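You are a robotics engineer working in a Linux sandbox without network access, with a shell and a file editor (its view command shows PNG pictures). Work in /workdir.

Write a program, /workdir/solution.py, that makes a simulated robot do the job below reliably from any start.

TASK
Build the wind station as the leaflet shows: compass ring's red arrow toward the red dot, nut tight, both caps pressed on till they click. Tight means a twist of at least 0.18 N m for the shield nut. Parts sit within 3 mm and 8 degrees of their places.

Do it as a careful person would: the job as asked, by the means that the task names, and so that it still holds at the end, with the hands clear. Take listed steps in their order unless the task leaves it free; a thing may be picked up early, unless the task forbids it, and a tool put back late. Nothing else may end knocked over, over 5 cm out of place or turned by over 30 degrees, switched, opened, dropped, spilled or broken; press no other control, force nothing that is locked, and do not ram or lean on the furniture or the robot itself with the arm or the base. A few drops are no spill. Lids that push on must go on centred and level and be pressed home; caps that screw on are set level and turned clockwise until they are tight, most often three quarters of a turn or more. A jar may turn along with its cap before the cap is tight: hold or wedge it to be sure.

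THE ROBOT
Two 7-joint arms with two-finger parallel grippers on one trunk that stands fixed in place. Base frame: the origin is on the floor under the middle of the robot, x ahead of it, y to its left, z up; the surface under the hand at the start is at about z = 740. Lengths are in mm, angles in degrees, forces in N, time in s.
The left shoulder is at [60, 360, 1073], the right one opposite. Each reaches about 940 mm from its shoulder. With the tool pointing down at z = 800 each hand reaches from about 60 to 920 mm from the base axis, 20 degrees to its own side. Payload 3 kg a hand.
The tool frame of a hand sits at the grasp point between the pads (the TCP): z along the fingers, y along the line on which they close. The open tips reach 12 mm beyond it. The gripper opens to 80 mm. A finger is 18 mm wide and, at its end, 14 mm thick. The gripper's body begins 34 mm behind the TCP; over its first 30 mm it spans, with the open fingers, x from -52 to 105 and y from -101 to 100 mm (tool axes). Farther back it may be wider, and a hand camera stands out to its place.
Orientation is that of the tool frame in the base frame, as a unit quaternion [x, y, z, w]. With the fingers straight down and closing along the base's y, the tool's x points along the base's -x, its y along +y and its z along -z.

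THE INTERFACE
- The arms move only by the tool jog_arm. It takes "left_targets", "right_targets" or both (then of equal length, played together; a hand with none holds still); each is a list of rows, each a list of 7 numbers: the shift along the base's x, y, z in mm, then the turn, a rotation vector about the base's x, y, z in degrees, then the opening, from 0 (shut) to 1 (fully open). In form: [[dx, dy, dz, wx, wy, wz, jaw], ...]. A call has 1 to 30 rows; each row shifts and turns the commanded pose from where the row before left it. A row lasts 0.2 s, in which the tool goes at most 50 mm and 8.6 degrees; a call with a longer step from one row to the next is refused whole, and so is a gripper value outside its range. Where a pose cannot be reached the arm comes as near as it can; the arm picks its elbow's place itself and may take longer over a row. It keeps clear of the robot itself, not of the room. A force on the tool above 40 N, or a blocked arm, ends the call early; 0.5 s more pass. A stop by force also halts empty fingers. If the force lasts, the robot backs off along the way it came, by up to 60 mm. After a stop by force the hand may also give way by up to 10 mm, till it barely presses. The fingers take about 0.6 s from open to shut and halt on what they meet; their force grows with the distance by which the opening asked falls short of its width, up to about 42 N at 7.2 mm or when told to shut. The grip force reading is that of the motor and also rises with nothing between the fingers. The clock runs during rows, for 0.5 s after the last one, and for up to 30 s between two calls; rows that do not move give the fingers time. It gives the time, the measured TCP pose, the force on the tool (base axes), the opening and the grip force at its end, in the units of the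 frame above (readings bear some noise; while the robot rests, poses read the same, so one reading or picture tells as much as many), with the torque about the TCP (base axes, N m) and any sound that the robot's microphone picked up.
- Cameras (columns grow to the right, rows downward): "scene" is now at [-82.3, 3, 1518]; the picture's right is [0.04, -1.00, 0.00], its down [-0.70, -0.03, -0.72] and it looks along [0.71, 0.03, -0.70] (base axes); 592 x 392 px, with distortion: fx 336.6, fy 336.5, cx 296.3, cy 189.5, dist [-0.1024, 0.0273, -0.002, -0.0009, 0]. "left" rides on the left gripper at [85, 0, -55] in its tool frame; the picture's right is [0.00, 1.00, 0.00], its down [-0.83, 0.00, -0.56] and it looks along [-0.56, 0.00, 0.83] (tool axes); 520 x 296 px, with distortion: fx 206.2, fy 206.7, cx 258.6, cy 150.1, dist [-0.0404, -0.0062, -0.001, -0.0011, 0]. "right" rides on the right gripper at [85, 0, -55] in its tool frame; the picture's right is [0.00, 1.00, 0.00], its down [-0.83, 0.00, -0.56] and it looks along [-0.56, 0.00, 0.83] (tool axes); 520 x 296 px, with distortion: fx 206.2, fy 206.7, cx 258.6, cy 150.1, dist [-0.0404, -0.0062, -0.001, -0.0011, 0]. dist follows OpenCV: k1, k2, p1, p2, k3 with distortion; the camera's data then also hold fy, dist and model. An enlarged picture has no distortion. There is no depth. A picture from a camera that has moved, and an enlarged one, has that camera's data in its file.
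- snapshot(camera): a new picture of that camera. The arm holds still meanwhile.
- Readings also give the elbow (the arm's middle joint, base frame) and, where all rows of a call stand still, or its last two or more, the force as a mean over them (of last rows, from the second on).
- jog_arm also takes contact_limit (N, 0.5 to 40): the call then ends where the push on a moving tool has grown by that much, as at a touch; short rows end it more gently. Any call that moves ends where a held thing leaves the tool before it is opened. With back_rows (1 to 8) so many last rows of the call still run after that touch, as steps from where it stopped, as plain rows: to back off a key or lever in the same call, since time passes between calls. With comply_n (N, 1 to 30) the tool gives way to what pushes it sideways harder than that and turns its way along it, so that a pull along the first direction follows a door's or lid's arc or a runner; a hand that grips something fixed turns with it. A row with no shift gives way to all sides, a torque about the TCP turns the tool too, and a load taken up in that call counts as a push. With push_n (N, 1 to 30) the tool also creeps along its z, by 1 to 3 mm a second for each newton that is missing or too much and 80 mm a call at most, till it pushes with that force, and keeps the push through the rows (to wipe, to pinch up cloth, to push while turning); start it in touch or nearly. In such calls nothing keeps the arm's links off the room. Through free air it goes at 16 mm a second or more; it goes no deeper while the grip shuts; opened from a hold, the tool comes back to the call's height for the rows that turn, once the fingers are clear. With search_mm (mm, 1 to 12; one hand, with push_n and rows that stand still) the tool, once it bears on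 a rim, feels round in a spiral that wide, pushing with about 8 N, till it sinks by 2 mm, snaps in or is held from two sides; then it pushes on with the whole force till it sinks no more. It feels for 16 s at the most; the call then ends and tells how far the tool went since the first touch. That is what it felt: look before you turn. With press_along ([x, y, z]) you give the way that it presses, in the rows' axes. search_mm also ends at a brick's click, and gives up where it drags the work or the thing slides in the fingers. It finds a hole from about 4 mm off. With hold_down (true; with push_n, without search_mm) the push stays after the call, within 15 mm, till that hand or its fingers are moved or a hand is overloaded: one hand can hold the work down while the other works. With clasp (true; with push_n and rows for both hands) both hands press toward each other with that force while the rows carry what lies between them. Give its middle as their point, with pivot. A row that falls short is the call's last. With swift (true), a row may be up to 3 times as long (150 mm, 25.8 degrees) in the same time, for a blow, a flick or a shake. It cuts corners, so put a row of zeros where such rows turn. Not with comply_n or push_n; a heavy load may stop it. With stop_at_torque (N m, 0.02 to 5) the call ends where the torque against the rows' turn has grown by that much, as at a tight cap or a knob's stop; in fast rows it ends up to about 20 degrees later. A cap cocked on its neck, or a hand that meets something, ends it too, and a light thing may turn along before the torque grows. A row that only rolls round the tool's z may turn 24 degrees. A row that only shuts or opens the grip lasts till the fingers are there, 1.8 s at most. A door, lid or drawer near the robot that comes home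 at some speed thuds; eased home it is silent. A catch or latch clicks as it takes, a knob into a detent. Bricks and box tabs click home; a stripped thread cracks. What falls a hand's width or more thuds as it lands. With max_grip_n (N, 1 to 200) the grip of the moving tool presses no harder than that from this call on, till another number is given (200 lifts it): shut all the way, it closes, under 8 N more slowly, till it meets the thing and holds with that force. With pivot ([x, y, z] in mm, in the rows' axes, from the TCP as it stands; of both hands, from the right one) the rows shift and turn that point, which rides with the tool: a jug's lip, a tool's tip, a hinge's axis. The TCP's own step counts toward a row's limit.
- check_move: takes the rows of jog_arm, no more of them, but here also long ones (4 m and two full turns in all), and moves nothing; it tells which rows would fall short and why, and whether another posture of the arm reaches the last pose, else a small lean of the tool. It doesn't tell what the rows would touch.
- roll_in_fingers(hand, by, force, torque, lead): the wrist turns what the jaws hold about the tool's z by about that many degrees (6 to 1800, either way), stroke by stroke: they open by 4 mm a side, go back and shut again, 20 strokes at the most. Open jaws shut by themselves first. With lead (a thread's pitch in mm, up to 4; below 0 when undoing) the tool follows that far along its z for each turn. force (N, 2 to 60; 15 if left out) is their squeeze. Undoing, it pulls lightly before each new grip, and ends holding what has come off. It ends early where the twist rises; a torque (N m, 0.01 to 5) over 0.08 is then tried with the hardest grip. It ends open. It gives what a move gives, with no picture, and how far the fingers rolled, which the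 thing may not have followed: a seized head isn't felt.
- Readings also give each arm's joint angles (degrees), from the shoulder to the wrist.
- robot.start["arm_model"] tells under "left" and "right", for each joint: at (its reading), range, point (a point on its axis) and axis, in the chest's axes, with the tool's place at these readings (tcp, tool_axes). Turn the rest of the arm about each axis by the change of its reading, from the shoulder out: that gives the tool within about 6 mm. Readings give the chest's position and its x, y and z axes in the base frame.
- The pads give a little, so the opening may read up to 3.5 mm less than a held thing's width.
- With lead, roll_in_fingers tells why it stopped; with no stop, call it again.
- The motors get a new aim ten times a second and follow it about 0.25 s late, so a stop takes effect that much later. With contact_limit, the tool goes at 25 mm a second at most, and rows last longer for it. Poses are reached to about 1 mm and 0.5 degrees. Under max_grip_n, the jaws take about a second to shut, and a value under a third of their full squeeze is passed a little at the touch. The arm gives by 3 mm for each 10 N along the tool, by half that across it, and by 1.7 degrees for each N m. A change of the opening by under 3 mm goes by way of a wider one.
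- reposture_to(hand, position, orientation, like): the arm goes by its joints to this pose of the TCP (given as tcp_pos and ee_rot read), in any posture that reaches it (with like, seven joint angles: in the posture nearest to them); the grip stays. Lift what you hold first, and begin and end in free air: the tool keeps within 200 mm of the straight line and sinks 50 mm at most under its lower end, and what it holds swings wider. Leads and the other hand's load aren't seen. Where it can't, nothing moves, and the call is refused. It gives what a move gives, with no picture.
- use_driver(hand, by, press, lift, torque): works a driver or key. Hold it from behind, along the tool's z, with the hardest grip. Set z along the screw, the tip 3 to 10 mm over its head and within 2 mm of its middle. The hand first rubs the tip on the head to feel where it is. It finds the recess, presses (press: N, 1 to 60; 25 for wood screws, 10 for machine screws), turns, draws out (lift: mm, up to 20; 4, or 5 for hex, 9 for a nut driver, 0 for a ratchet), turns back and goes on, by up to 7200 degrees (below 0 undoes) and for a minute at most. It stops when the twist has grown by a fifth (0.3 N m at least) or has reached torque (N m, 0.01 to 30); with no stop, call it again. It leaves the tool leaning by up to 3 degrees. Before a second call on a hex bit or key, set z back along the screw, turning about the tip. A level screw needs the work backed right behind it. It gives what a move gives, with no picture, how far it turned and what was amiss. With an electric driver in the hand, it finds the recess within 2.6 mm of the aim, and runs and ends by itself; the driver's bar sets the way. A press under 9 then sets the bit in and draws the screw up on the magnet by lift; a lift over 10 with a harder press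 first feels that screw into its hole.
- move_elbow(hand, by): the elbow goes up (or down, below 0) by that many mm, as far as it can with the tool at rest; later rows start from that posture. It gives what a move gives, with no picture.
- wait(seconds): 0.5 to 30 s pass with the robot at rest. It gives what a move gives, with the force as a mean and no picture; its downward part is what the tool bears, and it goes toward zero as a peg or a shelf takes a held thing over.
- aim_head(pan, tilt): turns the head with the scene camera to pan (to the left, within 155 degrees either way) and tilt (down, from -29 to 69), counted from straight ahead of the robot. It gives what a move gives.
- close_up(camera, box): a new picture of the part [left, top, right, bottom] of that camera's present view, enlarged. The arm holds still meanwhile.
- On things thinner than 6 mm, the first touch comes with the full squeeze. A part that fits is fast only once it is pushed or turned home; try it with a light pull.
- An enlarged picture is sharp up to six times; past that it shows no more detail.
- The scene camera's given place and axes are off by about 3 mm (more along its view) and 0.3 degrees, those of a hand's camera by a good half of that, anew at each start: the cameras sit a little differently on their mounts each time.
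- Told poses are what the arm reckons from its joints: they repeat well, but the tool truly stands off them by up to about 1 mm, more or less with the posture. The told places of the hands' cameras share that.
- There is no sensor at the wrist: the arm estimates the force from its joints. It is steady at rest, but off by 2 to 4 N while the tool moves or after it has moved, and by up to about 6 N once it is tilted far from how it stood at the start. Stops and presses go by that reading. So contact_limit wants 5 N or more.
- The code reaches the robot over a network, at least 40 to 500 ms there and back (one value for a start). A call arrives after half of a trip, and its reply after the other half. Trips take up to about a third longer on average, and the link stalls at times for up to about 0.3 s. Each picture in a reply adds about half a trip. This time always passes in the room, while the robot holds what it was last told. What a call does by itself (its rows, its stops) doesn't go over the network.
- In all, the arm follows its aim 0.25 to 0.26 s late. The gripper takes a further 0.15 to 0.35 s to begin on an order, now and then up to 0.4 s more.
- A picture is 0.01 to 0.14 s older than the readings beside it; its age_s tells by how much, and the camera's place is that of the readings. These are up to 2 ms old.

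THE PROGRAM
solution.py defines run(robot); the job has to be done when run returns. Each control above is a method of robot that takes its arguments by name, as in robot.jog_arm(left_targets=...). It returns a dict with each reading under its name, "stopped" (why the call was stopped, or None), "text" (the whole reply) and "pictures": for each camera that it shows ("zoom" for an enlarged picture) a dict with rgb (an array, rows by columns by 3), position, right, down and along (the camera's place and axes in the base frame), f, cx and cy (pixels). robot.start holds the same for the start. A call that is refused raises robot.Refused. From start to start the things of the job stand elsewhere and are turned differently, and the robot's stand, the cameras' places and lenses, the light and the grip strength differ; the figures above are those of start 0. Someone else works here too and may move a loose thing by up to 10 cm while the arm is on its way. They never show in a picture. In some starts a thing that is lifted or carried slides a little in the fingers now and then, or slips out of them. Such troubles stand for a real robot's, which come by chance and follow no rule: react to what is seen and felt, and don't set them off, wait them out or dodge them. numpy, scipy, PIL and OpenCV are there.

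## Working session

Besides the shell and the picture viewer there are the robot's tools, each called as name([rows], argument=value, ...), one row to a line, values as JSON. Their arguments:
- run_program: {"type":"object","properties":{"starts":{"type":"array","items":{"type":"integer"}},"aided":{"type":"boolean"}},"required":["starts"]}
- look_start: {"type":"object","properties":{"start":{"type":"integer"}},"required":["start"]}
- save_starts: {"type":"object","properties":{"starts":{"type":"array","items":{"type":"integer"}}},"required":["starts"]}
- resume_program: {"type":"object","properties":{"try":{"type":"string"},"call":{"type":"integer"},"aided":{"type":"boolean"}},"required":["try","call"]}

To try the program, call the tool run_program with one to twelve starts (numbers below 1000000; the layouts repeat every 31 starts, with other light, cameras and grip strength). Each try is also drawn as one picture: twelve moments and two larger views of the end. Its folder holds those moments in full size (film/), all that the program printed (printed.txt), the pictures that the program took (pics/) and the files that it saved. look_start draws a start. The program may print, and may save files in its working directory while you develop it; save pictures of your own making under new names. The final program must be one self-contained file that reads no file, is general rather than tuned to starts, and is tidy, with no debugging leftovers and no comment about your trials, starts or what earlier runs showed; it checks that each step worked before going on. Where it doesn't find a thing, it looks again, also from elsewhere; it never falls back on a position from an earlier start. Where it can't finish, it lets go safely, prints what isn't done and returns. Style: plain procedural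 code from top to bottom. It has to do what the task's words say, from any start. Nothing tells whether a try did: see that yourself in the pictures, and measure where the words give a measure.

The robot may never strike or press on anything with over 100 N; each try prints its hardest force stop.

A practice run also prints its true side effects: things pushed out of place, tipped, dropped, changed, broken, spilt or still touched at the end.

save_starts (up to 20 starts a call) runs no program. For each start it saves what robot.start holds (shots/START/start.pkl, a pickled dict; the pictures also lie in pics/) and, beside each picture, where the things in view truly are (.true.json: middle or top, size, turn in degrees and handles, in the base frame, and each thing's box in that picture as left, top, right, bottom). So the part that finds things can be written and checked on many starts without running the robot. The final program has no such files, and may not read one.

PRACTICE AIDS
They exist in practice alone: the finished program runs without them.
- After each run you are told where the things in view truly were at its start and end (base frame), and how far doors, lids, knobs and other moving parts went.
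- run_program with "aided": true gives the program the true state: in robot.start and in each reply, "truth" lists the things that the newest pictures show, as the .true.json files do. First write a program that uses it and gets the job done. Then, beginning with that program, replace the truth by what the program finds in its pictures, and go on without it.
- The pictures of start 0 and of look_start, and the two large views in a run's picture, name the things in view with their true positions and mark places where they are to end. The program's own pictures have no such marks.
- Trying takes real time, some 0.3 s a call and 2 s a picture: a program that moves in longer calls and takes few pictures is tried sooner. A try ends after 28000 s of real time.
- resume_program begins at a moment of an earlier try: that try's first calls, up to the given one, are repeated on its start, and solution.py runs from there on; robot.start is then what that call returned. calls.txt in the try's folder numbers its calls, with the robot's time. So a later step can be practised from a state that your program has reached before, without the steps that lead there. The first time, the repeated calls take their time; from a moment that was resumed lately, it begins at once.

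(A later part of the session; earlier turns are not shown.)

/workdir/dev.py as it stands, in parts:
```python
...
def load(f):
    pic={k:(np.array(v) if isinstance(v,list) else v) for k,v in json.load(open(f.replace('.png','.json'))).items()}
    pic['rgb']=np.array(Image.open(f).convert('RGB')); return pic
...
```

```bash
cd /workdir && cat src/c_fit.py src/d_robot.py
```

```text
# ---------------------------------------------------------------- fitting models to pictures

def camera_pose(picture):
    pose = np.eye(4)
    axes = np.c_[picture["right"], picture["down"], picture["along"]]
    pose[:3, :3] = Rotation.from_matrix(axes).as_matrix()
    pose[:3, 3] = picture["position"]
    return pose


def as_view(picture, pose, screens=()):
    """A close-up with its camera's pose and the (model, pose) pairs that may stand in front of things."""
    rgb = np.asarray(picture["rgb"], np.float32)
    tone = np.log(cv2.GaussianBlur(rgb, (0, 0), 0.9) + 60) * 100
    grain = np.median(length(tone[2::3, ::3] - tone[:-2:3, ::3])) / 2
    return {"rgb": rgb, "tone": tone, "faint": 0.7 + 1.5 * grain, "pose": pose, "f": picture["f"],
            "centre": np.array([picture["cx"], picture["cy"]]), "screens": list(screens)}


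def project(view, points):
    local = carried(inverse(view["pose"]), points)
    return view["centre"] + view["f"] * local[..., :2] / np.maximum(local[..., 2:], 1.0)


def on_level(view, pixel, z):
    ray = view["pose"][:3, :3] @ np.r_[(np.asarray(pixel) - view["centre"]) / view["f"], 1.0]
    return view["pose"][:3, 3] + ray * (z - view["pose"][2, 3]) / ray[2]


def in_frame(view, pixels, margin=3):
    size = np.array(view["rgb"].shape[1::-1])
    return ((pixels >= margin) & (pixels <= size - 1 - margin)).all(-1)


def hidden(eye, points, bodies):
    """Which points lie behind one of the bodies, seen from the eye."""
    behind = np.zeros(len(points), bool)
    for model, pose in bodies:
        back = inverse(pose)
        start = carried(back, points)
        rays = carried(back, eye) - start
        far = length(rays)
        rays /= far[:, None]
        for planes in model["planes"]:
            height = start @ planes[:, :3].T + planes[:, 3] + 0.04
            rate = rays @ planes[:, :3].T
            cross = -height / np.where(np.abs(rate) < 1e-9, 1e-9, rate)
            enter = np.where(rate <= -1e-9, cross, 0).max(1, initial=0)
            leave = np.where(rate > -1e-9, cross, np.inf).min(1)
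            behind |= enter < np.minimum(leave, far)
    return behind


def edge_samples(model, pose, view, spacing=4.0):
    """Evenly spaced places on the edges that the view should show: their corner pairs and fractions."""
    eye = view["pose"][:3, 3]
    corners = carried(pose, model["corners"])
    toward = carried(inverse(pose), eye) - model["corners"][model["edges"][:, 0]]
    facing = np.einsum("esk,ek->es", model["sides"], toward) >= 0
    edges = model["edges"][np.where(model["sharp"], facing.any(1), facing[:, 0] != facing[:, 1])]
    pixels = project(view, corners)
    spans = np.minimum(length(pixels[edges[:, 1]] - pixels[edges[:, 0]]), 3000)
    ends = np.cumsum(spans)
    along = np.arange(spacing / 2, ends[-1], spacing)
    index = np.searchsorted(ends, along)
    pairs, fraction = edges[index], (1 - (ends[index] - along) / spans[index])[:, None]
    points = corners[pairs[:, 0]] * (1 - fraction) + corners[pairs[:, 1]] * fraction
    keep = np.flatnonzero(in_frame(view, project(view, points)))
    keep = keep[~hidden(eye, points[keep], [(model, pose)] + view["screens"])]
    return pairs[keep], fraction[keep]


def outline(model, pose, view, spacing=4.0):
    """Visible edge points in the base frame, their pixels and the edges' normals in the picture."""
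    pairs, fraction = edge_samples(model, pose, view, spacing)
    start, end = carried(pose, model["corners"])[pairs.T]
    points = start * (1 - fraction) + end * fraction
    pixels = project(view, points)
    tangent = project(view, points + 0.001 * (end - start)) - pixels
    return points, pixels, np.c_[-tangent[:, 1], tangent[:, 0]] / (length(tangent)[:, None] + 1e-12)


def nearest_edges(view, pixels, normals, reach):
    """For each pixel, the way along its normal to the likeliest edge, and how clear that edge is (0 to 1)."""
    steps = np.arange(-np.ceil(reach) - 2, np.ceil(reach) + 3)
    spots = pixels[:, None] + steps[:, None] * normals[:, None]
    tangents = (normals @ [[0, -1], [1, 0]])[:, None]
    profile = np.mean([cv2.remap(view["tone"], (spots + k * tangents).astype(np.float32), None, cv2.INTER_LINEAR,
                                 borderMode=cv2.BORDER_REPLICATE) for k in (-3, -1.5, 0, 1.5, 3)], axis=0)
    slope = length(profile[:, 2:] - profile[:, :-2]) / 2
    before, here, after = slope[:, :-2], slope[:, 1:-1], slope[:, 2:]
    clear = here ** 2 / (here ** 2 + view["faint"] ** 2) * ((here >= before) & (here > after))
    best = (clear * here ** 0.25 * np.exp(-(steps[2:-2] / reach) ** 2)).argmax(1)
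    pick = np.arange(len(best)), best
    fine = 0.5 * (after[pick] - before[pick]) / np.maximum(2 * here[pick] - before[pick] - after[pick], 1e-6)
    return steps[2:-2][best] + np.clip(fine, -0.5, 0.5), clear[pick]


def pixels_per_mm(view, point):
    return view["f"] / carried(inverse(view["pose"]), point)[2]


def refine(model, pose, views, spread, reach=1.5):
    """Draws the model's edges onto those of the views. Gives the pose and the share of edges that were found.

    spread tells how far the pose may be off: three shifts and three turns in base axes, 0 for what is known.
    """
    guess, free = pose, np.flatnonzero(spread)
    prior = 1 / np.asarray(spread, float)[free]
    support = 0.0
    for window in (reach, reach, 0.6 * reach, 0.35 * reach, 0.3, 0.25, 0.25):
        rows, errors, found = [np.diag(prior)], [step_between(pose, guess)[free] * prior], [np.zeros(10)]
        for view in views:
            points, pixels, normals = outline(model, pose, view)
            if len(points) == 0:
                continue
            scale = pixels_per_mm(view, points.mean(0))
            span = max(window * scale, 2.0)
            way, clear = nearest_edges(view, pixels, normals, span)
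            slopes = np.stack([((project(view, points + 0.01 * axis) - pixels) * normals).sum(1) / 0.01
                               for axis in np.eye(3)], 1)
            slopes = np.c_[slopes, np.radians(np.cross(points - pose[:3, 3], slopes))]
            weight = 0.5 * clear / (1 + (2 * way / span) ** 2)
            rows.append(slopes[:, free] * weight[:, None])
            errors.append(way * weight)
            found.append(clear * (np.abs(way) < max(1.0, 0.2 * scale)))
        step = np.zeros(6)
        step[free] = np.linalg.lstsq(np.vstack(rows), np.concatenate(errors), rcond=None)[0]
        pose, support = nudged(pose, step), np.concatenate(found).mean()
    return pose, support


def edge_maps(view, slack):
    """How clear an edge of each of eight directions lies within slack pixels of each pixel."""
    if "edges" not in view:
        tone = cv2.GaussianBlur(view["tone"], (0, 0), 0.8)
        across, down = cv2.Sobel(tone, -1, 1, 0) / 8, cv2.Sobel(tone, -1, 0, 1) / 8
        xx, yy, xy = (across * across).sum(2), (down * down).sum(2), (across * down).sum(2)
        view["edges"] = [np.maximum((xx - yy) * np.cos(double) + 2 * xy * np.sin(double), 0).astype(np.float32)
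                         / (xx + yy + 2 * view["faint"] ** 2) for double in np.arange(8) * np.pi / 4]
    size = 2 * int(round(slack)) + 1
    disc = cv2.getStructuringElement(cv2.MORPH_ELLIPSE, (size, size))
    return np.stack([cv2.GaussianBlur(cv2.dilate(layer, disc), (0, 0), max(slack / 2, 0.5))
                     for layer in view["edges"]])


def search(model, poses, view, span, spread, axes=(0, 1), tries=3):
    """The best fit among the poses, each shifted by up to span along two base axes."""
    scale = pixels_per_mm(view, poses[0][:3, 3])
    pitch = max(span / 12, 1.5 / scale)
    maps = edge_maps(view, 0.5 * pitch * scale)
    ticks = np.arange(-np.ceil(span / pitch), np.ceil(span / pitch) + 1) * pitch
    offsets = np.zeros((len(ticks) ** 2, 3))
    offsets[:, axes] = np.stack(np.meshgrid(ticks, ticks), -1).reshape(-1, 2)
    ranked = []
    for pose in poses:
        points, _, normals = outline(model, pose, view, max(3.0, 1.3 * scale))
        pixels = project(view, points + offsets[:, None])
        inside = in_frame(view, pixels)
        column, row = np.where(inside[..., None], pixels.round(), 0).astype(int).transpose(2, 0, 1)
        direction = np.round(np.arctan2(normals[:, 1], normals[:, 0]) * 8 / np.pi).astype(int) % 8
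        scores = (maps[direction, row, column] * inside).sum(1) / (len(points) + 10)
        for _ in range(2):
            best = scores.argmax()
            ranked.append((scores[best], shift(*offsets[best]) @ pose))
            scores[length(offsets - offsets[best]) < 2.5 * pitch] = 0
    ranked.sort(key=lambda entry: -entry[0])
    return max((refine(model, pose, [view], spread, max(1.2 * pitch, 1.0)) for _, pose in ranked[:tries]),
               key=lambda fit: fit[1])


# ---------------------------------------------------------------- moving

SIDE = {"left": 1, "right": -1}
OTHER = {"left": "right", "right": "left"}
FULL_GAP = 80.0
HIGH = 190.0


def connect(robot):
    """The record that all steps share: readings, commanded poses, camera data and the known things."""
    job = {"robot": robot, "now": dict(robot.start), "table": 740.0, "things": [],
           "aim": {}, "gap": {}, "shoulder": {}, "stretch": {}, "lens": {}, "mount": {}, "fix": {}}
    for camera, picture in robot.start["pictures"].items():
        job["lens"][camera] = {"f": picture["f"], "centre": np.array([picture["cx"], picture["cy"]]),
                               "size": np.array(picture["rgb"].shape[1::-1]), "k": picture.get("dist", (0, 0))[:2]}
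        job["fix"][camera] = np.eye(4)
        job["mount"][camera] = camera_pose(picture)
    for hand in SIDE:
        joints = np.array(robot.start["arm_model"][hand]["point"]) + robot.start["chest position"]
        job["shoulder"][hand] = joints[0]
        job["stretch"][hand] = length(joints[3] - joints[0]) + length(joints[4] - joints[3])
        job["aim"][hand] = tool_pose(job, hand)
        job["gap"][hand] = FULL_GAP
        job["mount"][hand] = inverse(tool_pose(job, hand)) @ job["mount"][hand]
    return job


def call(job, control, **arguments):
    reply = getattr(job["robot"], control)(**arguments)
    job["now"].update(reply)
    return reply


def tool_pose(job, hand):
    pose = shift(*job["now"][hand + "_tcp_pos"])
    pose[:3, :3] = Rotation.from_quat(job["now"][hand + "_ee_rot"]).as_matrix()
    return pose


def leaning(point, azimuth, lean):
    """The tool at the point, its fingers tipped from straight down toward the azimuth, its camera on top."""
    return shift(*point) @ turn(z=azimuth) @ turn(y=-lean) @ turn(x=180)


def outward(job, hand, point):
    return bearing_of(point - job["shoulder"][hand])


def spare_reach(job, hand, pose):
    """By how much the arm could stretch farther than the tool pose needs."""
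    shoulder = carried(inverse(pose), job["shoulder"][hand])
    return job["stretch"][hand] - np.hypot(length(shoulder[:2]) - 88, shoulder[2] + 207)


def wrist_angle(job, hand, pose):
    """The tool's azimuth, counted so that turning between two such angles keeps the wrist in its range."""
    middle = outward(job, hand, pose[:3, 3]) + 135 * SIDE[hand]
    return middle + wrapped(yaw_of(pose) - middle)


def way_to(job, hand, start, goal, stride):
    """The poses, one for each row, on the straight way from start to goal."""
    first, last = wrist_angle(job, hand, start), wrist_angle(job, hand, goal)
    tip = step_between(turn(z=-first) @ start, turn(z=-last) @ goal)[3:]
    line = goal[:3, 3] - start[:3, 3]
    count = int(max(length(line) / stride, np.hypot(abs(last - first) + abs(tip[2]), length(tip[:2])) / 8)) + 1
    poses = []
    for share in np.arange(1, count + 1) / count:
        pose = turn(z=first + share * (last - first)) @ turn(*share * tip) @ turn(z=-first) @ start
        pose[:3, 3] = start[:3, 3] + share * line
        poses.append(pose)
    return poses


def play(job, hand, poses, gaps=None, **options):
    """Runs through the poses, one a row. Gives the last reply; after a stop the aim is where the tool is."""
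    gaps = [job["gap"][hand]] * len(poses) if gaps is None else gaps
    for begin in range(0, len(poses), 30):
        chain = [job["aim"][hand]] + poses[begin:begin + 30]
        rows = [step_between(before, after).tolist() + [float(np.clip(gap / FULL_GAP, 0, 1))]
                for before, after, gap in zip(chain, chain[1:], gaps[begin:])]
        reply = call(job, "jog_arm", **{hand + "_targets": rows}, **options)
        job["aim"][hand], job["gap"][hand] = chain[-1], rows[-1][6] * FULL_GAP
        if reply["stopped"] or "push_n" in options or "comply_n" in options:
            job["aim"][hand] = tool_pose(job, hand)
        if reply["stopped"]:
            break
    return reply


def move(job, hand, *goals, stride=35.0, gap=None, **options):
    poses = [job["aim"][hand]]
    for goal in goals:
        poses += way_to(job, hand, poses[-1], goal, stride)
    if gap is not None:
        job["gap"][hand] = gap
    return play(job, hand, poses[1:] + poses[-1:], **options)


def raised(pose, height):
    return shift(z=height) @ pose


def at_level(pose, z):
    return raised(pose, max(z - pose[2, 3], 0))


def set_gap(job, hand, gap, **options):
    return play(job, hand, [job["aim"][hand]] * 2, [gap] * 2, **options)


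def settle(job, hand, goal, heights=(0, 0, 0), within=0.25):
    """Comes down on the goal through the heights over it, making up for what the joints' friction holds back."""
    for height in heights:
        error = step_between(tool_pose(job, hand), raised(goal, height))
        if height == 0 and length(error[:2]) < within and abs(error[2]) < 0.8:
            break
        move(job, hand, nudged(job["aim"][hand], error * [1, 1, 1, 0.5, 0.5, 0.5]), stride=8)


def park(job, hand):
    rest = leaning([480, 500 * SIDE[hand], job["table"] + 240], 70 * SIDE[hand], 0)
    if length(step_between(job["aim"][hand], rest)) > 5:
        move(job, hand, at_level(job["aim"][hand], job["table"] + HIGH), rest, stride=45)


# ---------------------------------------------------------------- looking

def close_up(job, camera, points, margin):
    """A close-up that shows the points with a margin round them."""
    lens = job["lens"][camera]
    pose = job["mount"][camera] if camera == "scene" else tool_pose(job, camera) @ job["mount"][camera]
    local = carried(inverse(pose @ job["fix"][camera]), points)
    depth = np.maximum(local[:, 2:], 30)
    flat = np.vstack([local[:, :2] - margin, local[:, :2] + margin]) / np.vstack([depth, depth])
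    bend = np.minimum((flat ** 2).sum(1, keepdims=True), 2)
    pixels = lens["centre"] + lens["f"] * flat * (1 + lens["k"][0] * bend + lens["k"][1] * bend ** 2)
    low, high = np.clip(pixels.min(0), 0, lens["size"]), np.clip(pixels.max(0), 0, lens["size"])
    half = lens["size"] / 2 * np.clip(((high - low) / lens["size"]).max(), 1 / 6, 0.9)
    middle = np.clip((low + high) / 2, half, lens["size"] - half)
    box = np.r_[middle - half, middle + half].round(1).clip(0, np.tile(lens["size"], 2))
    picture = job["robot"].close_up(camera=camera, box=box.tolist())["pictures"]["zoom"]
    view = as_view(picture, camera_pose(picture) @ job["fix"][camera])
    if camera != "scene":
        view["tool"] = camera_pose(picture) @ inverse(job["mount"][camera])
        view["screens"].append((finger_shape(job["now"][camera + "_width"]), view["tool"]))
    return view


def in_tool_frame(view):
    back = inverse(view["tool"])
    return dict(view, pose=back @ view["pose"], screens=[(model, back @ pose) for model, pose in view["screens"]])


def calibrate(job, hand):
    """Finds how the hand's camera sits on its mount from its picture of the open fingers."""
    for x, y in ((640, 480), (720, 520), (700, 420)):
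        move(job, hand, leaning([x, y * SIDE[hand], job["table"] + HIGH], 10 * SIDE[hand], 40), gap=FULL_GAP, stride=45)
        fingers = finger_shape(job["now"][hand + "_width"])
        view = in_tool_frame(close_up(job, hand, carried(tool_pose(job, hand), [[0, -55, 3], [0, 55, 3]]), 6))
        pose, support = search(fingers, [np.eye(4)], dict(view, screens=[]), 6, (4, 4, 4, 0.1, 0.02, 0.1), (1, 2), 4)
        if support > 0.5:
            job["fix"][hand] = inverse(job["mount"][hand]) @ inverse(pose) @ view["pose"]
            return
    raise RuntimeError(f"the {hand} camera does not show the fingers clearly")
```

```bash
cd /workdir && cat src/e_survey.py; cat dims.py; cat d9.py; cat explib.py; cat dev.py; cat mont.py
```

```text
# ---------------------------------------------------------------- finding things with the head camera

# Ranges of log(red / green), log(blue / green) and log(brightness), each relative to the table top.
COLOURS = {
    "white": ((0.04, 0.36), (0.0, 0.3), (0.3, 9)),
    "black": ((-0.04, 0.36), (-0.04, 0.32), (-9, -0.65)),
    "blue": ((-9, -0.14), (0.38, 9), (-9, 9)),
    "navy": ((-0.2, 0.3), (0.33, 9), (-0.9, 0.2)),
    "green": ((-9, -0.2), (-9, -0.05), (-0.9, 9)),
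    "orange": ((0.66, 9), (-9, -0.12), (-9, 9)),
    "red": ((0.75, 9), (-0.25, 9), (-9, 9)),
    "wood": ((0.31, 0.64), (-0.44, -0.07), (-0.9, 9)),
    "gold": ((0.2, 0.68), (-9, -0.45), (-9, 9)),
}
# For each kind: its colours and the turn after which it looks the same again (0 for a round thing).
LOOKS = {
    "shield plate": (("white",), 0), "shield roof": (("green",), 0), "shield nut": (("black",), 0),
    "compass ring": (("white",), 360), "bearing": (("navy",), 0), "cap": (("red",), 0),
    "rotor hub": (("black",), 120), "vane hub": (("blue",), 180), "scoop": (("orange",), 360),
    "pointer": (("blue", "gold"), 360), "tail": (("blue",), 360),
    "scoop rack": (("wood",), 180), "vane rack": (("wood",), 180), "tray": (("wood",), 180),
}
KIT = {"shield plate": 3, "shield roof": 1, "shield nut": 1, "compass ring": 1, "bearing": 2, "cap": 2,
       "rotor hub": 1, "vane hub": 1, "scoop": 3, "pointer": 1, "tail": 1, "scoop rack": 1, "vane rack": 1, "tray": 1}
HOLDER = {"bearing": "tray", "cap": "tray", "scoop": "scoop rack", "pointer": "vane rack", "tail": "vane rack"}


def table_view(job, centres):
    """One wide view joined from close-ups of these places, with its colours relative to the table top."""
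    tiles = [close_up(job, "scene", [[x, y, job["table"]]], 150) for x, y in centres]
    return joined(tiles)


def joined(tiles, f=1400.0):
    spans = [(np.array([[0, 0], tile["rgb"].shape[1::-1]]) - tile["centre"]) * f / tile["f"] for tile in tiles]
    low, high = np.min(spans, axis=(0, 1)), np.max(spans, axis=(0, 1))
    size = tuple(int(extent) for extent in high - low)
    total, weights = np.zeros(size[::-1] + (3,), np.float32), np.full(size[::-1] + (1,), 1e-6, np.float32)
    for tile in tiles:
        rgb, zoom = tile["rgb"] + 8, f / tile["f"]
        cloth = rgb[rgb[..., 1] > 1.04 * rgb[..., [0, 2]].max(2)]
        rgb = rgb / np.median(cloth if len(cloth) > 5000 else rgb.reshape(-1, 3), axis=0)
        warp = np.c_[np.eye(2) * zoom, -tile["centre"] * zoom - low]
        weight = np.outer(np.hanning(rgb.shape[0]), np.hanning(rgb.shape[1])).astype(np.float32)
        weight = cv2.warpAffine(weight, warp, size)[..., None]
        total += weight * cv2.warpAffine(rgb, warp, size, flags=cv2.INTER_CUBIC, borderMode=cv2.BORDER_REPLICATE)
        weights += weight
    relative = np.maximum((total + 1e-6) / weights, 0.02)
    view = as_view({"rgb": 90 * relative, "f": f, "cx": -low[0], "cy": -low[1]}, tiles[0]["pose"])
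    red, green, blue = np.log(cv2.GaussianBlur(relative, (0, 0), 1)).transpose(2, 0, 1)
    view["tint"] = np.dstack([red - green, blue - green, (red + green + blue) / 3])
    return view


def colour_mask(view, colours):
    masks = [((view["tint"] > low) & (view["tint"] < high)).all(2)
             for low, high in (np.transpose(COLOURS[colour]) for colour in colours)]
    return cv2.morphologyEx(np.any(masks, axis=0).astype(np.uint8), cv2.MORPH_CLOSE, np.ones((5, 5), np.uint8))


def silhouette(view, solids, pose):
    """The area that the solids cover in the view, cut to its box, and that box's upper left corner."""
    shapes = [project(view, carried(pose, solid)) for solid in solids]
    corner = np.floor(np.vstack(shapes).min(0)).astype(int)
    area = np.zeros(np.ceil(np.vstack(shapes).max(0) - corner + 1).astype(int)[::-1], np.uint8)
    for pixels in shapes:
        cv2.fillConvexPoly(area, cv2.convexHull((pixels - corner).round().astype(np.int32)), 1)
    return area, corner


def coverage(view, mask, solids, pose):
    """The share of the solids' picture that the mask covers."""
    area, corner = silhouette(view, solids, pose)
    pixels = np.argwhere(area)[:, ::-1] + corner
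    column, row = pixels[in_frame(view, pixels, 0)].T
    return mask[row, column].sum() / len(pixels)


def sightings(view, kind, rests):
    """All fits of a kind to the blobs of its colour as (score, pose), best first. rests: the ways it may lie."""
    model, (colours, period) = MODELS[kind], LOOKS[kind]
    mask = colour_mask(view, colours)
    _, _, boxes, middles = cv2.connectedComponentsWithStats(mask)
    found = []
    for box, middle in zip(boxes[1:], middles[1:]):
        for rest in rests if box[4] >= 60 else ():
            centre = carried(rest, (model["corners"].min(0) + model["corners"].max(0)) / 2)
            place = on_level(view, box[:2] + box[2:4] / 2, centre[2])
            yaws = np.arange(0, max(period if tilt_of(rest) < 1 else 360, 1), 6 if kind in HOLDER.values() else 12)
            poses = [shift(*place[:2]) @ turn(z=yaw) @ shift(*-centre[:2]) @ rest for yaw in yaws]
            areas = [silhouette(view, model["solids"], pose)[0].sum() for pose in poses[::4]]
            if 0.2 * min(areas) < box[4] < 2.2 * max(areas):
                pose, support = search(model, poses, view, 12, (9, 9, 0, 0, 0, 9 * (len(yaws) > 1)))
                found.append((support * np.sqrt(coverage(view, mask, model["solids"], pose)), pose))
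    return sorted(found, key=lambda entry: -entry[0])


def find_beam(job, view):
    """The beam's pose, from its orange post at one end and its red dot at the other."""
    spots = []
    for colour, height, least in (("orange", 42, 500), ("red", 24, 20)):
        _, _, boxes, middles = cv2.connectedComponentsWithStats(colour_mask(view, [colour]))
        spots.append([on_level(view, middle, job["table"] + height)[:2]
                      for box, middle in zip(boxes[1:], middles[1:]) if box[4] > least])
    fits = [(None, 0.0)]
    for post in spots[0]:
        for dot in spots[1]:
            if abs(length(dot - post) - np.hypot(2 * POST_X, 37)) < 10:
                pose = shift(*post, job["table"]) @ turn(z=bearing_of(dot - post) + bearing_of([2 * POST_X, 37]))
                fits.append(search(MODELS["beam"], [pose @ shift(POST_X)], view, 8, (9, 9, 0, 0, 0, 3)))
    return max(fits, key=lambda fit: fit[1])


def stored_rest(job, kind):
    """How a kind lies when it has not been touched."""
    if kind not in HOLDER:
        return shift(z=job["table"])
    return shift(z=job["table"] + 10) if HOLDER[kind] == "tray" else shift(z=job["table"] + 30.3) @ turn(y=2.7)

from dev import *
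exec(open('src/a_geom.py').read()); PIXEL_ORIGIN=0.0; FAINT_EDGE=2.0; exec(open('src/c_fit.py').read()); exec(open('src/b_models.py').read())
def draw(view,bodies,scale=1):
    im=cv2.resize(view['rgb'].astype(np.uint8),None,fx=scale,fy=scale,interpolation=cv2.INTER_CUBIC)
    for m,T in bodies:
        _,px,_=outline(m,T,view,4)
        for u,v in ((px+.5)*scale-.5).round().astype(int): im[v,u]=(255,0,255); im[v,u+1]=(255,255,0)
    return im
def tool(p):
    T=np.eye(4);T[:3,:3]=Rotation.from_quat(p['rot']).as_matrix();T[:3,3]=p['tcp'];return T
def bundle(items,x,sig,reaches=(14,10,8,6,4,3,3,2,2,2)):
    """items: (build(x)->(solids,marks), pose(x), view, cam(x))"""
    keys=[k for k in x if sig.get(k,3)>0]; x0=dict(x)
    for reach in reaches:
        A=[];b=[]
        for build,pose,view,cam in items:
            m=shape(*build(x)); view['pose']=cam(x); T=pose(x)
            pairs,fr=edge_samples(m,T,view,3); pts,px,n=outline(m,T,view,3)
            d,c=nearest_edges(view,px,n,reach); w=np.sqrt(c/(1+(d/(reach/3))**2))/1.0
            J=np.zeros((len(d),len(keys)))
            class Spy(dict):
                used=set()
                def __getitem__(s,k): s.used.add(k); return dict.__getitem__(s,k)
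            s=Spy(x);build(s);pose(s);cam(s)
            for j,k in enumerate(keys):
                if k not in s.used: continue
                y=dict(x);y[k]+=1e-3; so,ma=build(y); V=carried(pose(y),np.vstack(list(so)+list(ma)))
                q=project(dict(view,pose=cam(y)),V[pairs[:,0]]*(1-fr)+V[pairs[:,1]]*fr)
                J[:,j]=((q-px)*n).sum(1)/1e-3
            A.append(J*w[:,None]);b.append(d*w)
            view['q']=(np.mean((abs(d)<1)*c))
        A.append(np.diag([1/sig.get(k,3) for k in keys]));b.append(np.array([(x0[k]-x[k])/sig.get(k,3) for k in keys]))
        s=np.linalg.lstsq(np.vstack(A),np.concatenate(b),rcond=None)[0]
        for k,v in zip(keys,s): x[k]+=v
    return x
def show(items,x,cols=3,idx=None,out='/tmp/m.png'):
    grid([lab(draw(v,[(shape(*b(x)),p(x))]),'%.2f'%v.get('q',0)) for i,(b,p,v,c) in enumerate(items) if idx is None or i in idx],cols,out)
L=pickle.load(open('runs/007_start0/log.pkl','rb'))
L4=[dict(p,tcp=np.array(t),rot=r) for h,p,t,r in pickle.load(open('runs/004_start0/log.pkl','rb'))]
from dims import *
import time
exec(open('src/e_survey.py').read())
job={'table':740.}
for s in (1,3,5,7,10,35):
    LL=pickle.load(open(f'runs/008_start{s}/log.pkl','rb')); t0=time.time(); v=joined([as_view(p,camera_pose(p)) for p in LL[:3]])
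    T,q=find_beam(job,v); o='%d beam %s %.1f %.2f'%(s,T[:2,3].round(),yaw_of(T),q); B=[(MODELS['beam'],T)]
    for k,n in KIT.items():
        f=sightings(v,k,[stored_rest(job,k)]); o+=' | %s %s'%(k,' '.join('%.2f'%a for a,b in f[:n+1])); B+=[(MODELS[k],b) for a,b in f[:n]]
    print(o,round(time.time()-t0,1))
Image.fromarray(draw(dict(v,rgb=v['rgb'].clip(0,255)),B)).save('/tmp/m.png')
import numpy as np, pickle
from scipy.spatial.transform import Rotation as Rot
DOWN=Rot.from_quat([0,1,0,0])
st={}; cmd={}; log=[]; RB=[None]
def ori(yaw=0,tilt=0,az=None):
    az=yaw if az is None else az
    a=np.radians(az)
    return Rot.from_rotvec(np.array([np.sin(a),-np.cos(a),0])*tilt,degrees=True)*Rot.from_euler('z',yaw,degrees=True)*DOWN
def init(robot):
    RB[0]=robot; st.update(robot.start)
    if 'left_tcp_pos' not in st: st.update(robot.wait(seconds=0.5))
    for h in('left','right'): sync(h); cmd[h+'jaw']=1 if st[h+'_width']>75 else 0
def sync(h): cmd[h]=(np.array(st[h+'_tcp_pos']),Rot.from_quat(st[h+'_ee_rot']))
def show(hand,tag=''):
    print(tag,'|',st['clock'],st[hand+'_tcp_pos'],'F',st[hand+'_force'],st[hand+'_wrist_torque'],'w',st[hand+'_width'],st[hand+'_grip_force'],'q',np.round(st[hand+'_joint angles']).astype(int).tolist(),st['stopped'])
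    for l in st['text'].split('\n'):
        if not l.startswith(('left','right','chest','head','clock')): print('      >>',l)
def move(hand,p,R=None,jaw=None,step=40,**kw):
    p0,R0=cmd[hand]; R=R0 if R is None else R
    if jaw is not None: cmd[hand+'jaw']=jaw
    jaw=cmd[hand+'jaw']
    w=(R*R0.inv()).as_rotvec(degrees=True); d=np.array(p)-p0
    n=int(max(np.linalg.norm(d)/step,np.linalg.norm(w)/8))+1
    rows=[list(d/n)+list(w/n)+[jaw]]*n+[[0]*6+[jaw]]*2
    r=RB[0].jog_arm(**{hand+'_targets':rows[:30]},**kw)
    st.update(r); show(hand,str(np.round(p,1)))
    cmd[hand]=(np.array(p,float),R)
    if r['stopped'] or np.linalg.norm(np.array(p)-st[hand+'_tcp_pos'])>3: sync(hand)
    return r
def rel(hand,d,**kw): return move(hand,cmd[hand][0]+d,**kw)
def zoom(hand,P,half):
    if hand=='scene':
        pic=cmd['scene']; d=np.array(P)-pic['position']; z=d@pic['along']; f=pic['f']; u=pic['cx']+f*d@pic['right']/z; v=pic['cy']+f*d@pic['down']/z;W,H=592,392
    else:
        R=Rot.from_quat(st[hand+'_ee_rot']); q=R.inv().apply(np.array(P)-st[hand+'_tcp_pos'])-[85,0,-55]
        f=206;z=q@[-0.5625,0,0.8268]; u=258.6+206*q[1]/z; v=150+206*(q@[-0.8268,0,-0.5625])/z;W,H=520,296
    h=f*half/z
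    r=RB[0].close_up(camera=hand,box=[max(0,u-h),max(0,v-h),min(W,u+h),min(H,v+h)])
    pic=dict(r['pictures']['zoom'])
    if hand!='scene': pic['tcp']=np.array(st[hand+'_tcp_pos']); pic['rot']=st[hand+'_ee_rot']
    pic['cam']=hand; pic['truth']=r.get('truth')
    log.append(pic); pickle.dump(log,open('log.pkl','wb'))
    return pic
import numpy as np, cv2, json, pickle, glob
from PIL import Image
def proj(pic,P):
    d=np.asarray(P,float)-pic['position']
    z=d@pic['along']; x=d@pic['right']/z; y=d@pic['down']/z
    if 'dist' in pic:
        k1,k2,p1,p2,k3=pic['dist']; r=x*x+y*y; k=1+k1*r+k2*r*r
        x,y=x*k+2*p1*x*y+p2*(r+2*x*x),y*k+p1*(r+2*y*y)+2*p2*x*y
    return np.stack([pic['cx']+pic['f']*x,pic['cy']+pic.get('fy',pic['f'])*y],-1)
def ray(pic,uv):
    d=pic['along']+pic['right']*(uv[0]-pic['cx'])/pic['f']+pic['down']*(uv[1]-pic['cy'])/pic['f']
    return d/np.linalg.norm(d)
def onz(pic,uv,z):
    d=ray(pic,uv); return pic['position']+d*(z-pic['position'][2])/d[2]
def tri(obs):
    A=np.zeros((3,3));b=np.zeros(3)
    for pic,uv in obs:
        d=ray(pic,uv);M=np.eye(3)-np.outer(d,d);A+=M;b+=M@pic['position']
    return np.linalg.solve(A,b)
def load(f):
    pic={k:(np.array(v) if isinstance(v,list) else v) for k,v in json.load(open(f.replace('.png','.json'))).items()}
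    pic['rgb']=np.array(Image.open(f).convert('RGB')); return pic
def topview(pic,z,x0=540,x1=1100,y0=-520,y1=460,s=1):
    X,Y=np.meshgrid(np.arange(x1,x0,-s),np.arange(y1,y0,-s),indexing='ij')
    uv=proj(pic,np.stack([X,Y,X*0+z],-1)).astype(np.float32)
    return cv2.remap(pic['rgb'],uv[...,0],uv[...,1],cv2.INTER_CUBIC)
def grid(ims,cols,out='/tmp/m.png'):
    h=max(i.shape[0] for i in ims);w=max(i.shape[1] for i in ims)
    rows=(len(ims)+cols-1)//cols
    W=np.zeros((h*rows,w*cols,3),np.uint8)
    for k,i in enumerate(ims): W[h*(k//cols):h*(k//cols)+i.shape[0],w*(k%cols):w*(k%cols)+i.shape[1]]=i
    Image.fromarray(W).save(out)
def lab(im,t):
    im=np.ascontiguousarray(im).copy(); cv2.putText(im,str(t),(3,14),0,0.5,(255,255,0),1,cv2.LINE_AA); return im
import sys
from PIL import Image, ImageDraw
def mont(files, cols, out='/tmp/m.png', scale=1.0, label=True):
    ims=[Image.open(f).convert('RGB') for f in files]
    if scale!=1: ims=[i.resize((int(i.width*scale),int(i.height*scale)),Image.LANCZOS) for i in ims]
    w=max(i.width for i in ims);h=max(i.height for i in ims)
    rows=(len(ims)+cols-1)//cols
    W=Image.new('RGB',(w*cols,h*rows))
    for k,i in enumerate(ims):
        if label: ImageDraw.Draw(i).text((2,2),files[k].split('/')[-1],fill=(255,255,0))
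        W.paste(i,(w*(k%cols),h*(k//cols)))
    W.save(out)
if __name__=='__main__':
    mont(sys.argv[3:],int(sys.argv[1]),scale=float(sys.argv[2]))
```

```bash
cd /workdir && ls pics start0/pics runs/004_start0 runs/003_start0/pics | head -80; cat runs/007_start0/printed.txt | head -20; python3 -c "
import json
print(json.dumps(json.load(open('shots/0/pics/000_scene.true.json')))[:4000])" || ls shots/0 shots/0/pics
```

```text
pics:

runs/003_start0/pics:
000_left.json
000_left.png
000_right.json
000_right.png
000_scene.json
000_scene.png
004_scene.json
004_scene.png
005_zoom.json
005_zoom.png
006_zoom.json
006_zoom.png
007_zoom.json
007_zoom.png
008_zoom.json
008_zoom.png
009_zoom.json
009_zoom.png
010_zoom.json
010_zoom.png
011_zoom.json
011_zoom.png
012_zoom.json
012_zoom.png
013_zoom.json
013_zoom.png

runs/004_start0:
calls.txt
film
film.png
log.pkl
pics
printed.txt
solution.py

start0/pics:
000_left.json
000_left.png
000_right.json
000_right.png
000_scene.json
000_scene.png
[ 500  450 1000] | 2.6 [500.3, 450.3, 1000.0] F [1.2, -0.3, -1.0] [0.1, 0.03, -0.07] w 79.9 0.2 q [3, -12, -14, 143, -4, 49, -9] None
[ 673.  -406.7  783.3] | 6.2 [673.0, -406.4, 782.9] F [0.2, 0.0, -0.5] [0.08, 0.04, 0.02] w 79.9 0.0 q [5, 38, -9, 111, 11, 32, 78] None
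PIC 0 [ 673. -393.  748.] -90 0
[ 686.7 -393.   783.3] | 10.0 [685.9, -393.6, 783.4] F [0.5, -0.6, -2.2] [0.08, 0.04, -0.08] w 79.9 0.1 q [-10, 39, 7, 108, -9, 33, 2] None
PIC 1 [ 673. -393.  748.] 0 0
[ 673.  -379.3  783.3] | 13.8 [672.4, -379.9, 783.3] F [1.4, -0.9, -0.9] [0.12, 0.13, -0.01] w 79.9 0.0 q [-27, 41, 25, 111, -28, 35, -74] None
PIC 2 [ 673. -393.  748.] 90 0
[ 659.5 -390.6  783.3] | 17.5 [660.1, -390.9, 783.2] F [1.0, 0.8, -0.4] [0.09, 0.1, -0.1] w 79.9 0.2 q [-41, 44, 38, 112, -43, 39, -145] None
PIC 3 [ 673. -393.  748.] 170 0
[ 656.7 -303.8  805. ] | 19.5 [657.2, -304.0, 804.8] F [0.3, -0.3, -0.8] [0.09, 0.11, -0.02] w 79.9 0.0 q [-35, 43, 41, 113, -43, 41, -137] None
PIC 4 [ 658. -304.  754.] 170 0
[ 658.  -302.7  805. ] | 23.1 [658.6, -303.5, 804.9] F [-0.5, -0.1, -0.4] [0.09, 0.0, -0.05] w 79.9 0.1 q [-22, 37, 27, 114, -28, 36, -67] None
PIC 5 [ 658. -304.  754.] 90 0
[ 659.3 -304.   805. ] | 27.2 [659.8, -304.4, 804.6] F [0.2, -0.1, 0.2] [0.07, 0.15, -0.05] w 79.9 0.0 q [-6, 34, 11, 115, -11, 32, 12] None
PIC 6 [ 658. -304.  754.] 0 0
[ 658.  -305.3  805. ] | 31.0 [658.0, -305.8, 805.1] F [0.2, 0.0, -0.4] [-0.01, 0.11, 0.04] w 79.9 0.0 q [13, 33, -8, 116, 7, 32, 90] None
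PIC 7 [ 658. -304.  754.] -90 0
[ 627.  -189.4  795. ] | 33.3 [627.0, -189.3, 794.4] F [0.8, -0.4, 0.3] [0.05, 0.12, -0.12] w 79.9 0.1 q [24, 33, -7, 117, 7, 30, 102] None
PIC 8 [ 627. -185.  748.] -90 0
[ 631.4 -185.   795. ] | 37.1 [631.4, -185.1, 794.7] F [0.8, 0.1, -0.6] [0.01, 0.18, -0.1] w 79.9 0.0 q [5, 34, 11, 116, -13, 31, 26] None
{"time_s": 0.0, "things": [{"name": "spindle bearing", "centre": [636.0, 63.0, 753.0], "size": [22.0, 21.0, 7.0], "yaw": -98.0, "tilt": 0, "foot_top_z": [750.0, 757.0], "box": [282, 200, 290, 206]}, {"name": "spindle bearing", "centre": [629.0, 14.0, 753.0], "size": [22.0, 21.0, 7.0], "yaw": -98.0, "tilt": 0, "foot_top_z": [750.0, 757.0], "box": [298, 202, 306, 209]}, {"name": "rotor hub", "centre": [624.0, 155.0, 752.0], "size": [58.0, 67.0, 24.0], "yaw": -76.0, "tilt": 0, "foot_top_z": [740.0, 764.0], "box": [246, 197, 267, 216]}, {"name": "wind scoop", "centre": [709.0, 313.0, 775.0], "size": [74.0, 26.0, 43.0], "yaw": 102.0, "tilt": 3, "foot_top_z": [751.0, 798.0], "box": [200, 177, 223, 188]}, {"name": "wind scoop", "centre": [782.0, 328.0, 775.0], "size": [74.0, 26.0, 43.0], "yaw": 102.0, "tilt": 3, "foot_top_z": [751.0, 798.0], "box": [201, 162, 223, 172]}, {"name": "wind scoop", "centre": [855.0, 344.0, 775.0], "size": [74.0, 26.0, 43.0], "yaw": 102.0, "tilt": 3, "foot_top_z": [751.0, 798.0], "box": [201, 149, 223, 159]}, {"name": "compass ring", "centre": [627.0, -185.0, 745.0], "size": [58.0, 53.0, 10.0], "yaw": -45.0, "tilt": 0, "foot_top_z": [740.0, 750.0], "box": [357, 201, 376, 217]}, {"name": "vane hub", "centre": [658.0, -304.0, 752.0], "size": [68.0, 18.0, 24.0], "yaw": -79.0, "tilt": 0, "foot_top_z": [740.0, 764.0], "box": [391, 197, 414, 207]}, {"name": "vane tail", "centre": [962.0, -305.0, 785.0], "size": [77.0, 13.0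, 60.0], "yaw": -106.0, "tilt": 3, "foot_top_z": [753.0, 817.0]}, {"name": "vane pointer", "centre": [907.0, -277.0, 768.0], "size": [54.0, 13.0, 26.0], "yaw": -106.0, "tilt": 3, "foot_top_z": [754.0, 783.0], "box": [376, 144, 392, 150]}, {"name": "shield plate", "centre": [717.0, 106.0, 751.0], "size": [62.0, 59.0, 23.0], "yaw": -82.0, "tilt": 0, "foot_top_z": [740.0, 763.0], "box": [266, 181, 284, 194]}, {"name": "shield plate", "centre": [731.0, -36.0, 751.0], "size": [62.0, 59.0, 23.0], "yaw": -78.0, "tilt": 0, "foot_top_z": [740.0, 763.0], "box": [308, 179, 327, 192]}, {"name": "shield plate", "centre": [730.0, -131.0, 751.0], "size": [62.0, 59.0, 23.0], "yaw": -103.0, "tilt": 0, "foot_top_z": [740.0, 763.0], "box": [337, 180, 356, 193]}, {"name": "shield roof", "centre": [824.0, -305.0, 751.0], "size": [72.0, 68.0, 23.0], "yaw": -104.0, "tilt": 0, "foot_top_z": [740.0, 763.0], "box": [384, 163, 404, 177]}, {"name": "spindle cap", "centre": [621.0, -35.0, 758.0], "size": [21.0, 21.0, 16.0], "yaw": -98.0, "tilt": 0, "foot_top_z": [750.0, 766.0], "box": [315, 203, 321, 211]}, {"name": "spindle cap", "centre": [614.0, -85.0, 758.0], "size": [21.0, 21.0, 16.0], "yaw": -98.0, "tilt": 0, "foot_top_z": [750.0, 766.0], "box": [330, 205, 338, 213]}]}
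```

View /workdir/start0/pics/000_scene.png

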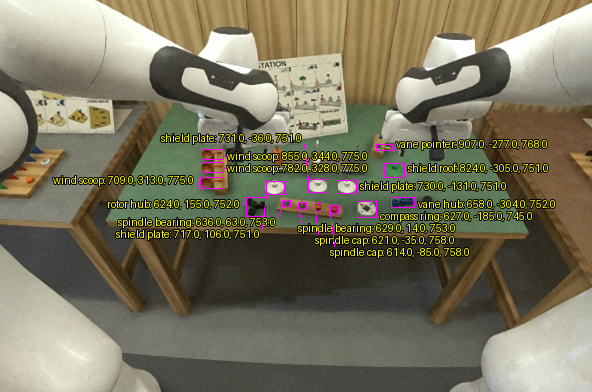

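View /tmp/m.png

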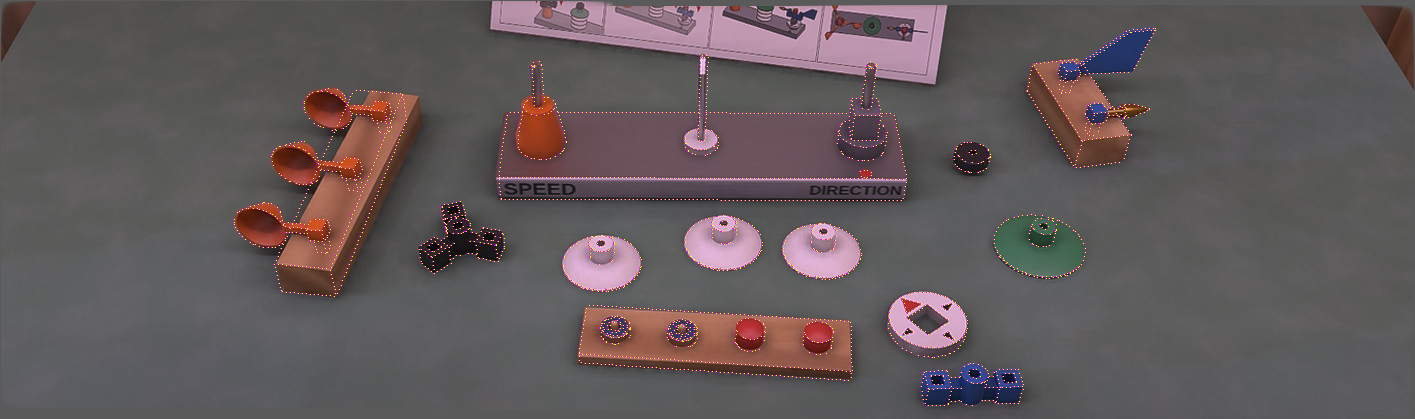

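```bash
cd /workdir && python3 mont.py 3 1.0 runs/003_start0/pics/00[5-9]_zoom.png runs/003_start0/pics/01[0-3]_zoom.png; ls runs/002_start0 runs/002_start0/pics
```

```text
runs/002_start0:
pics

runs/002_start0/pics:
000_left.json
000_left.png
000_right.json
000_right.png
000_scene.json
000_scene.png
```

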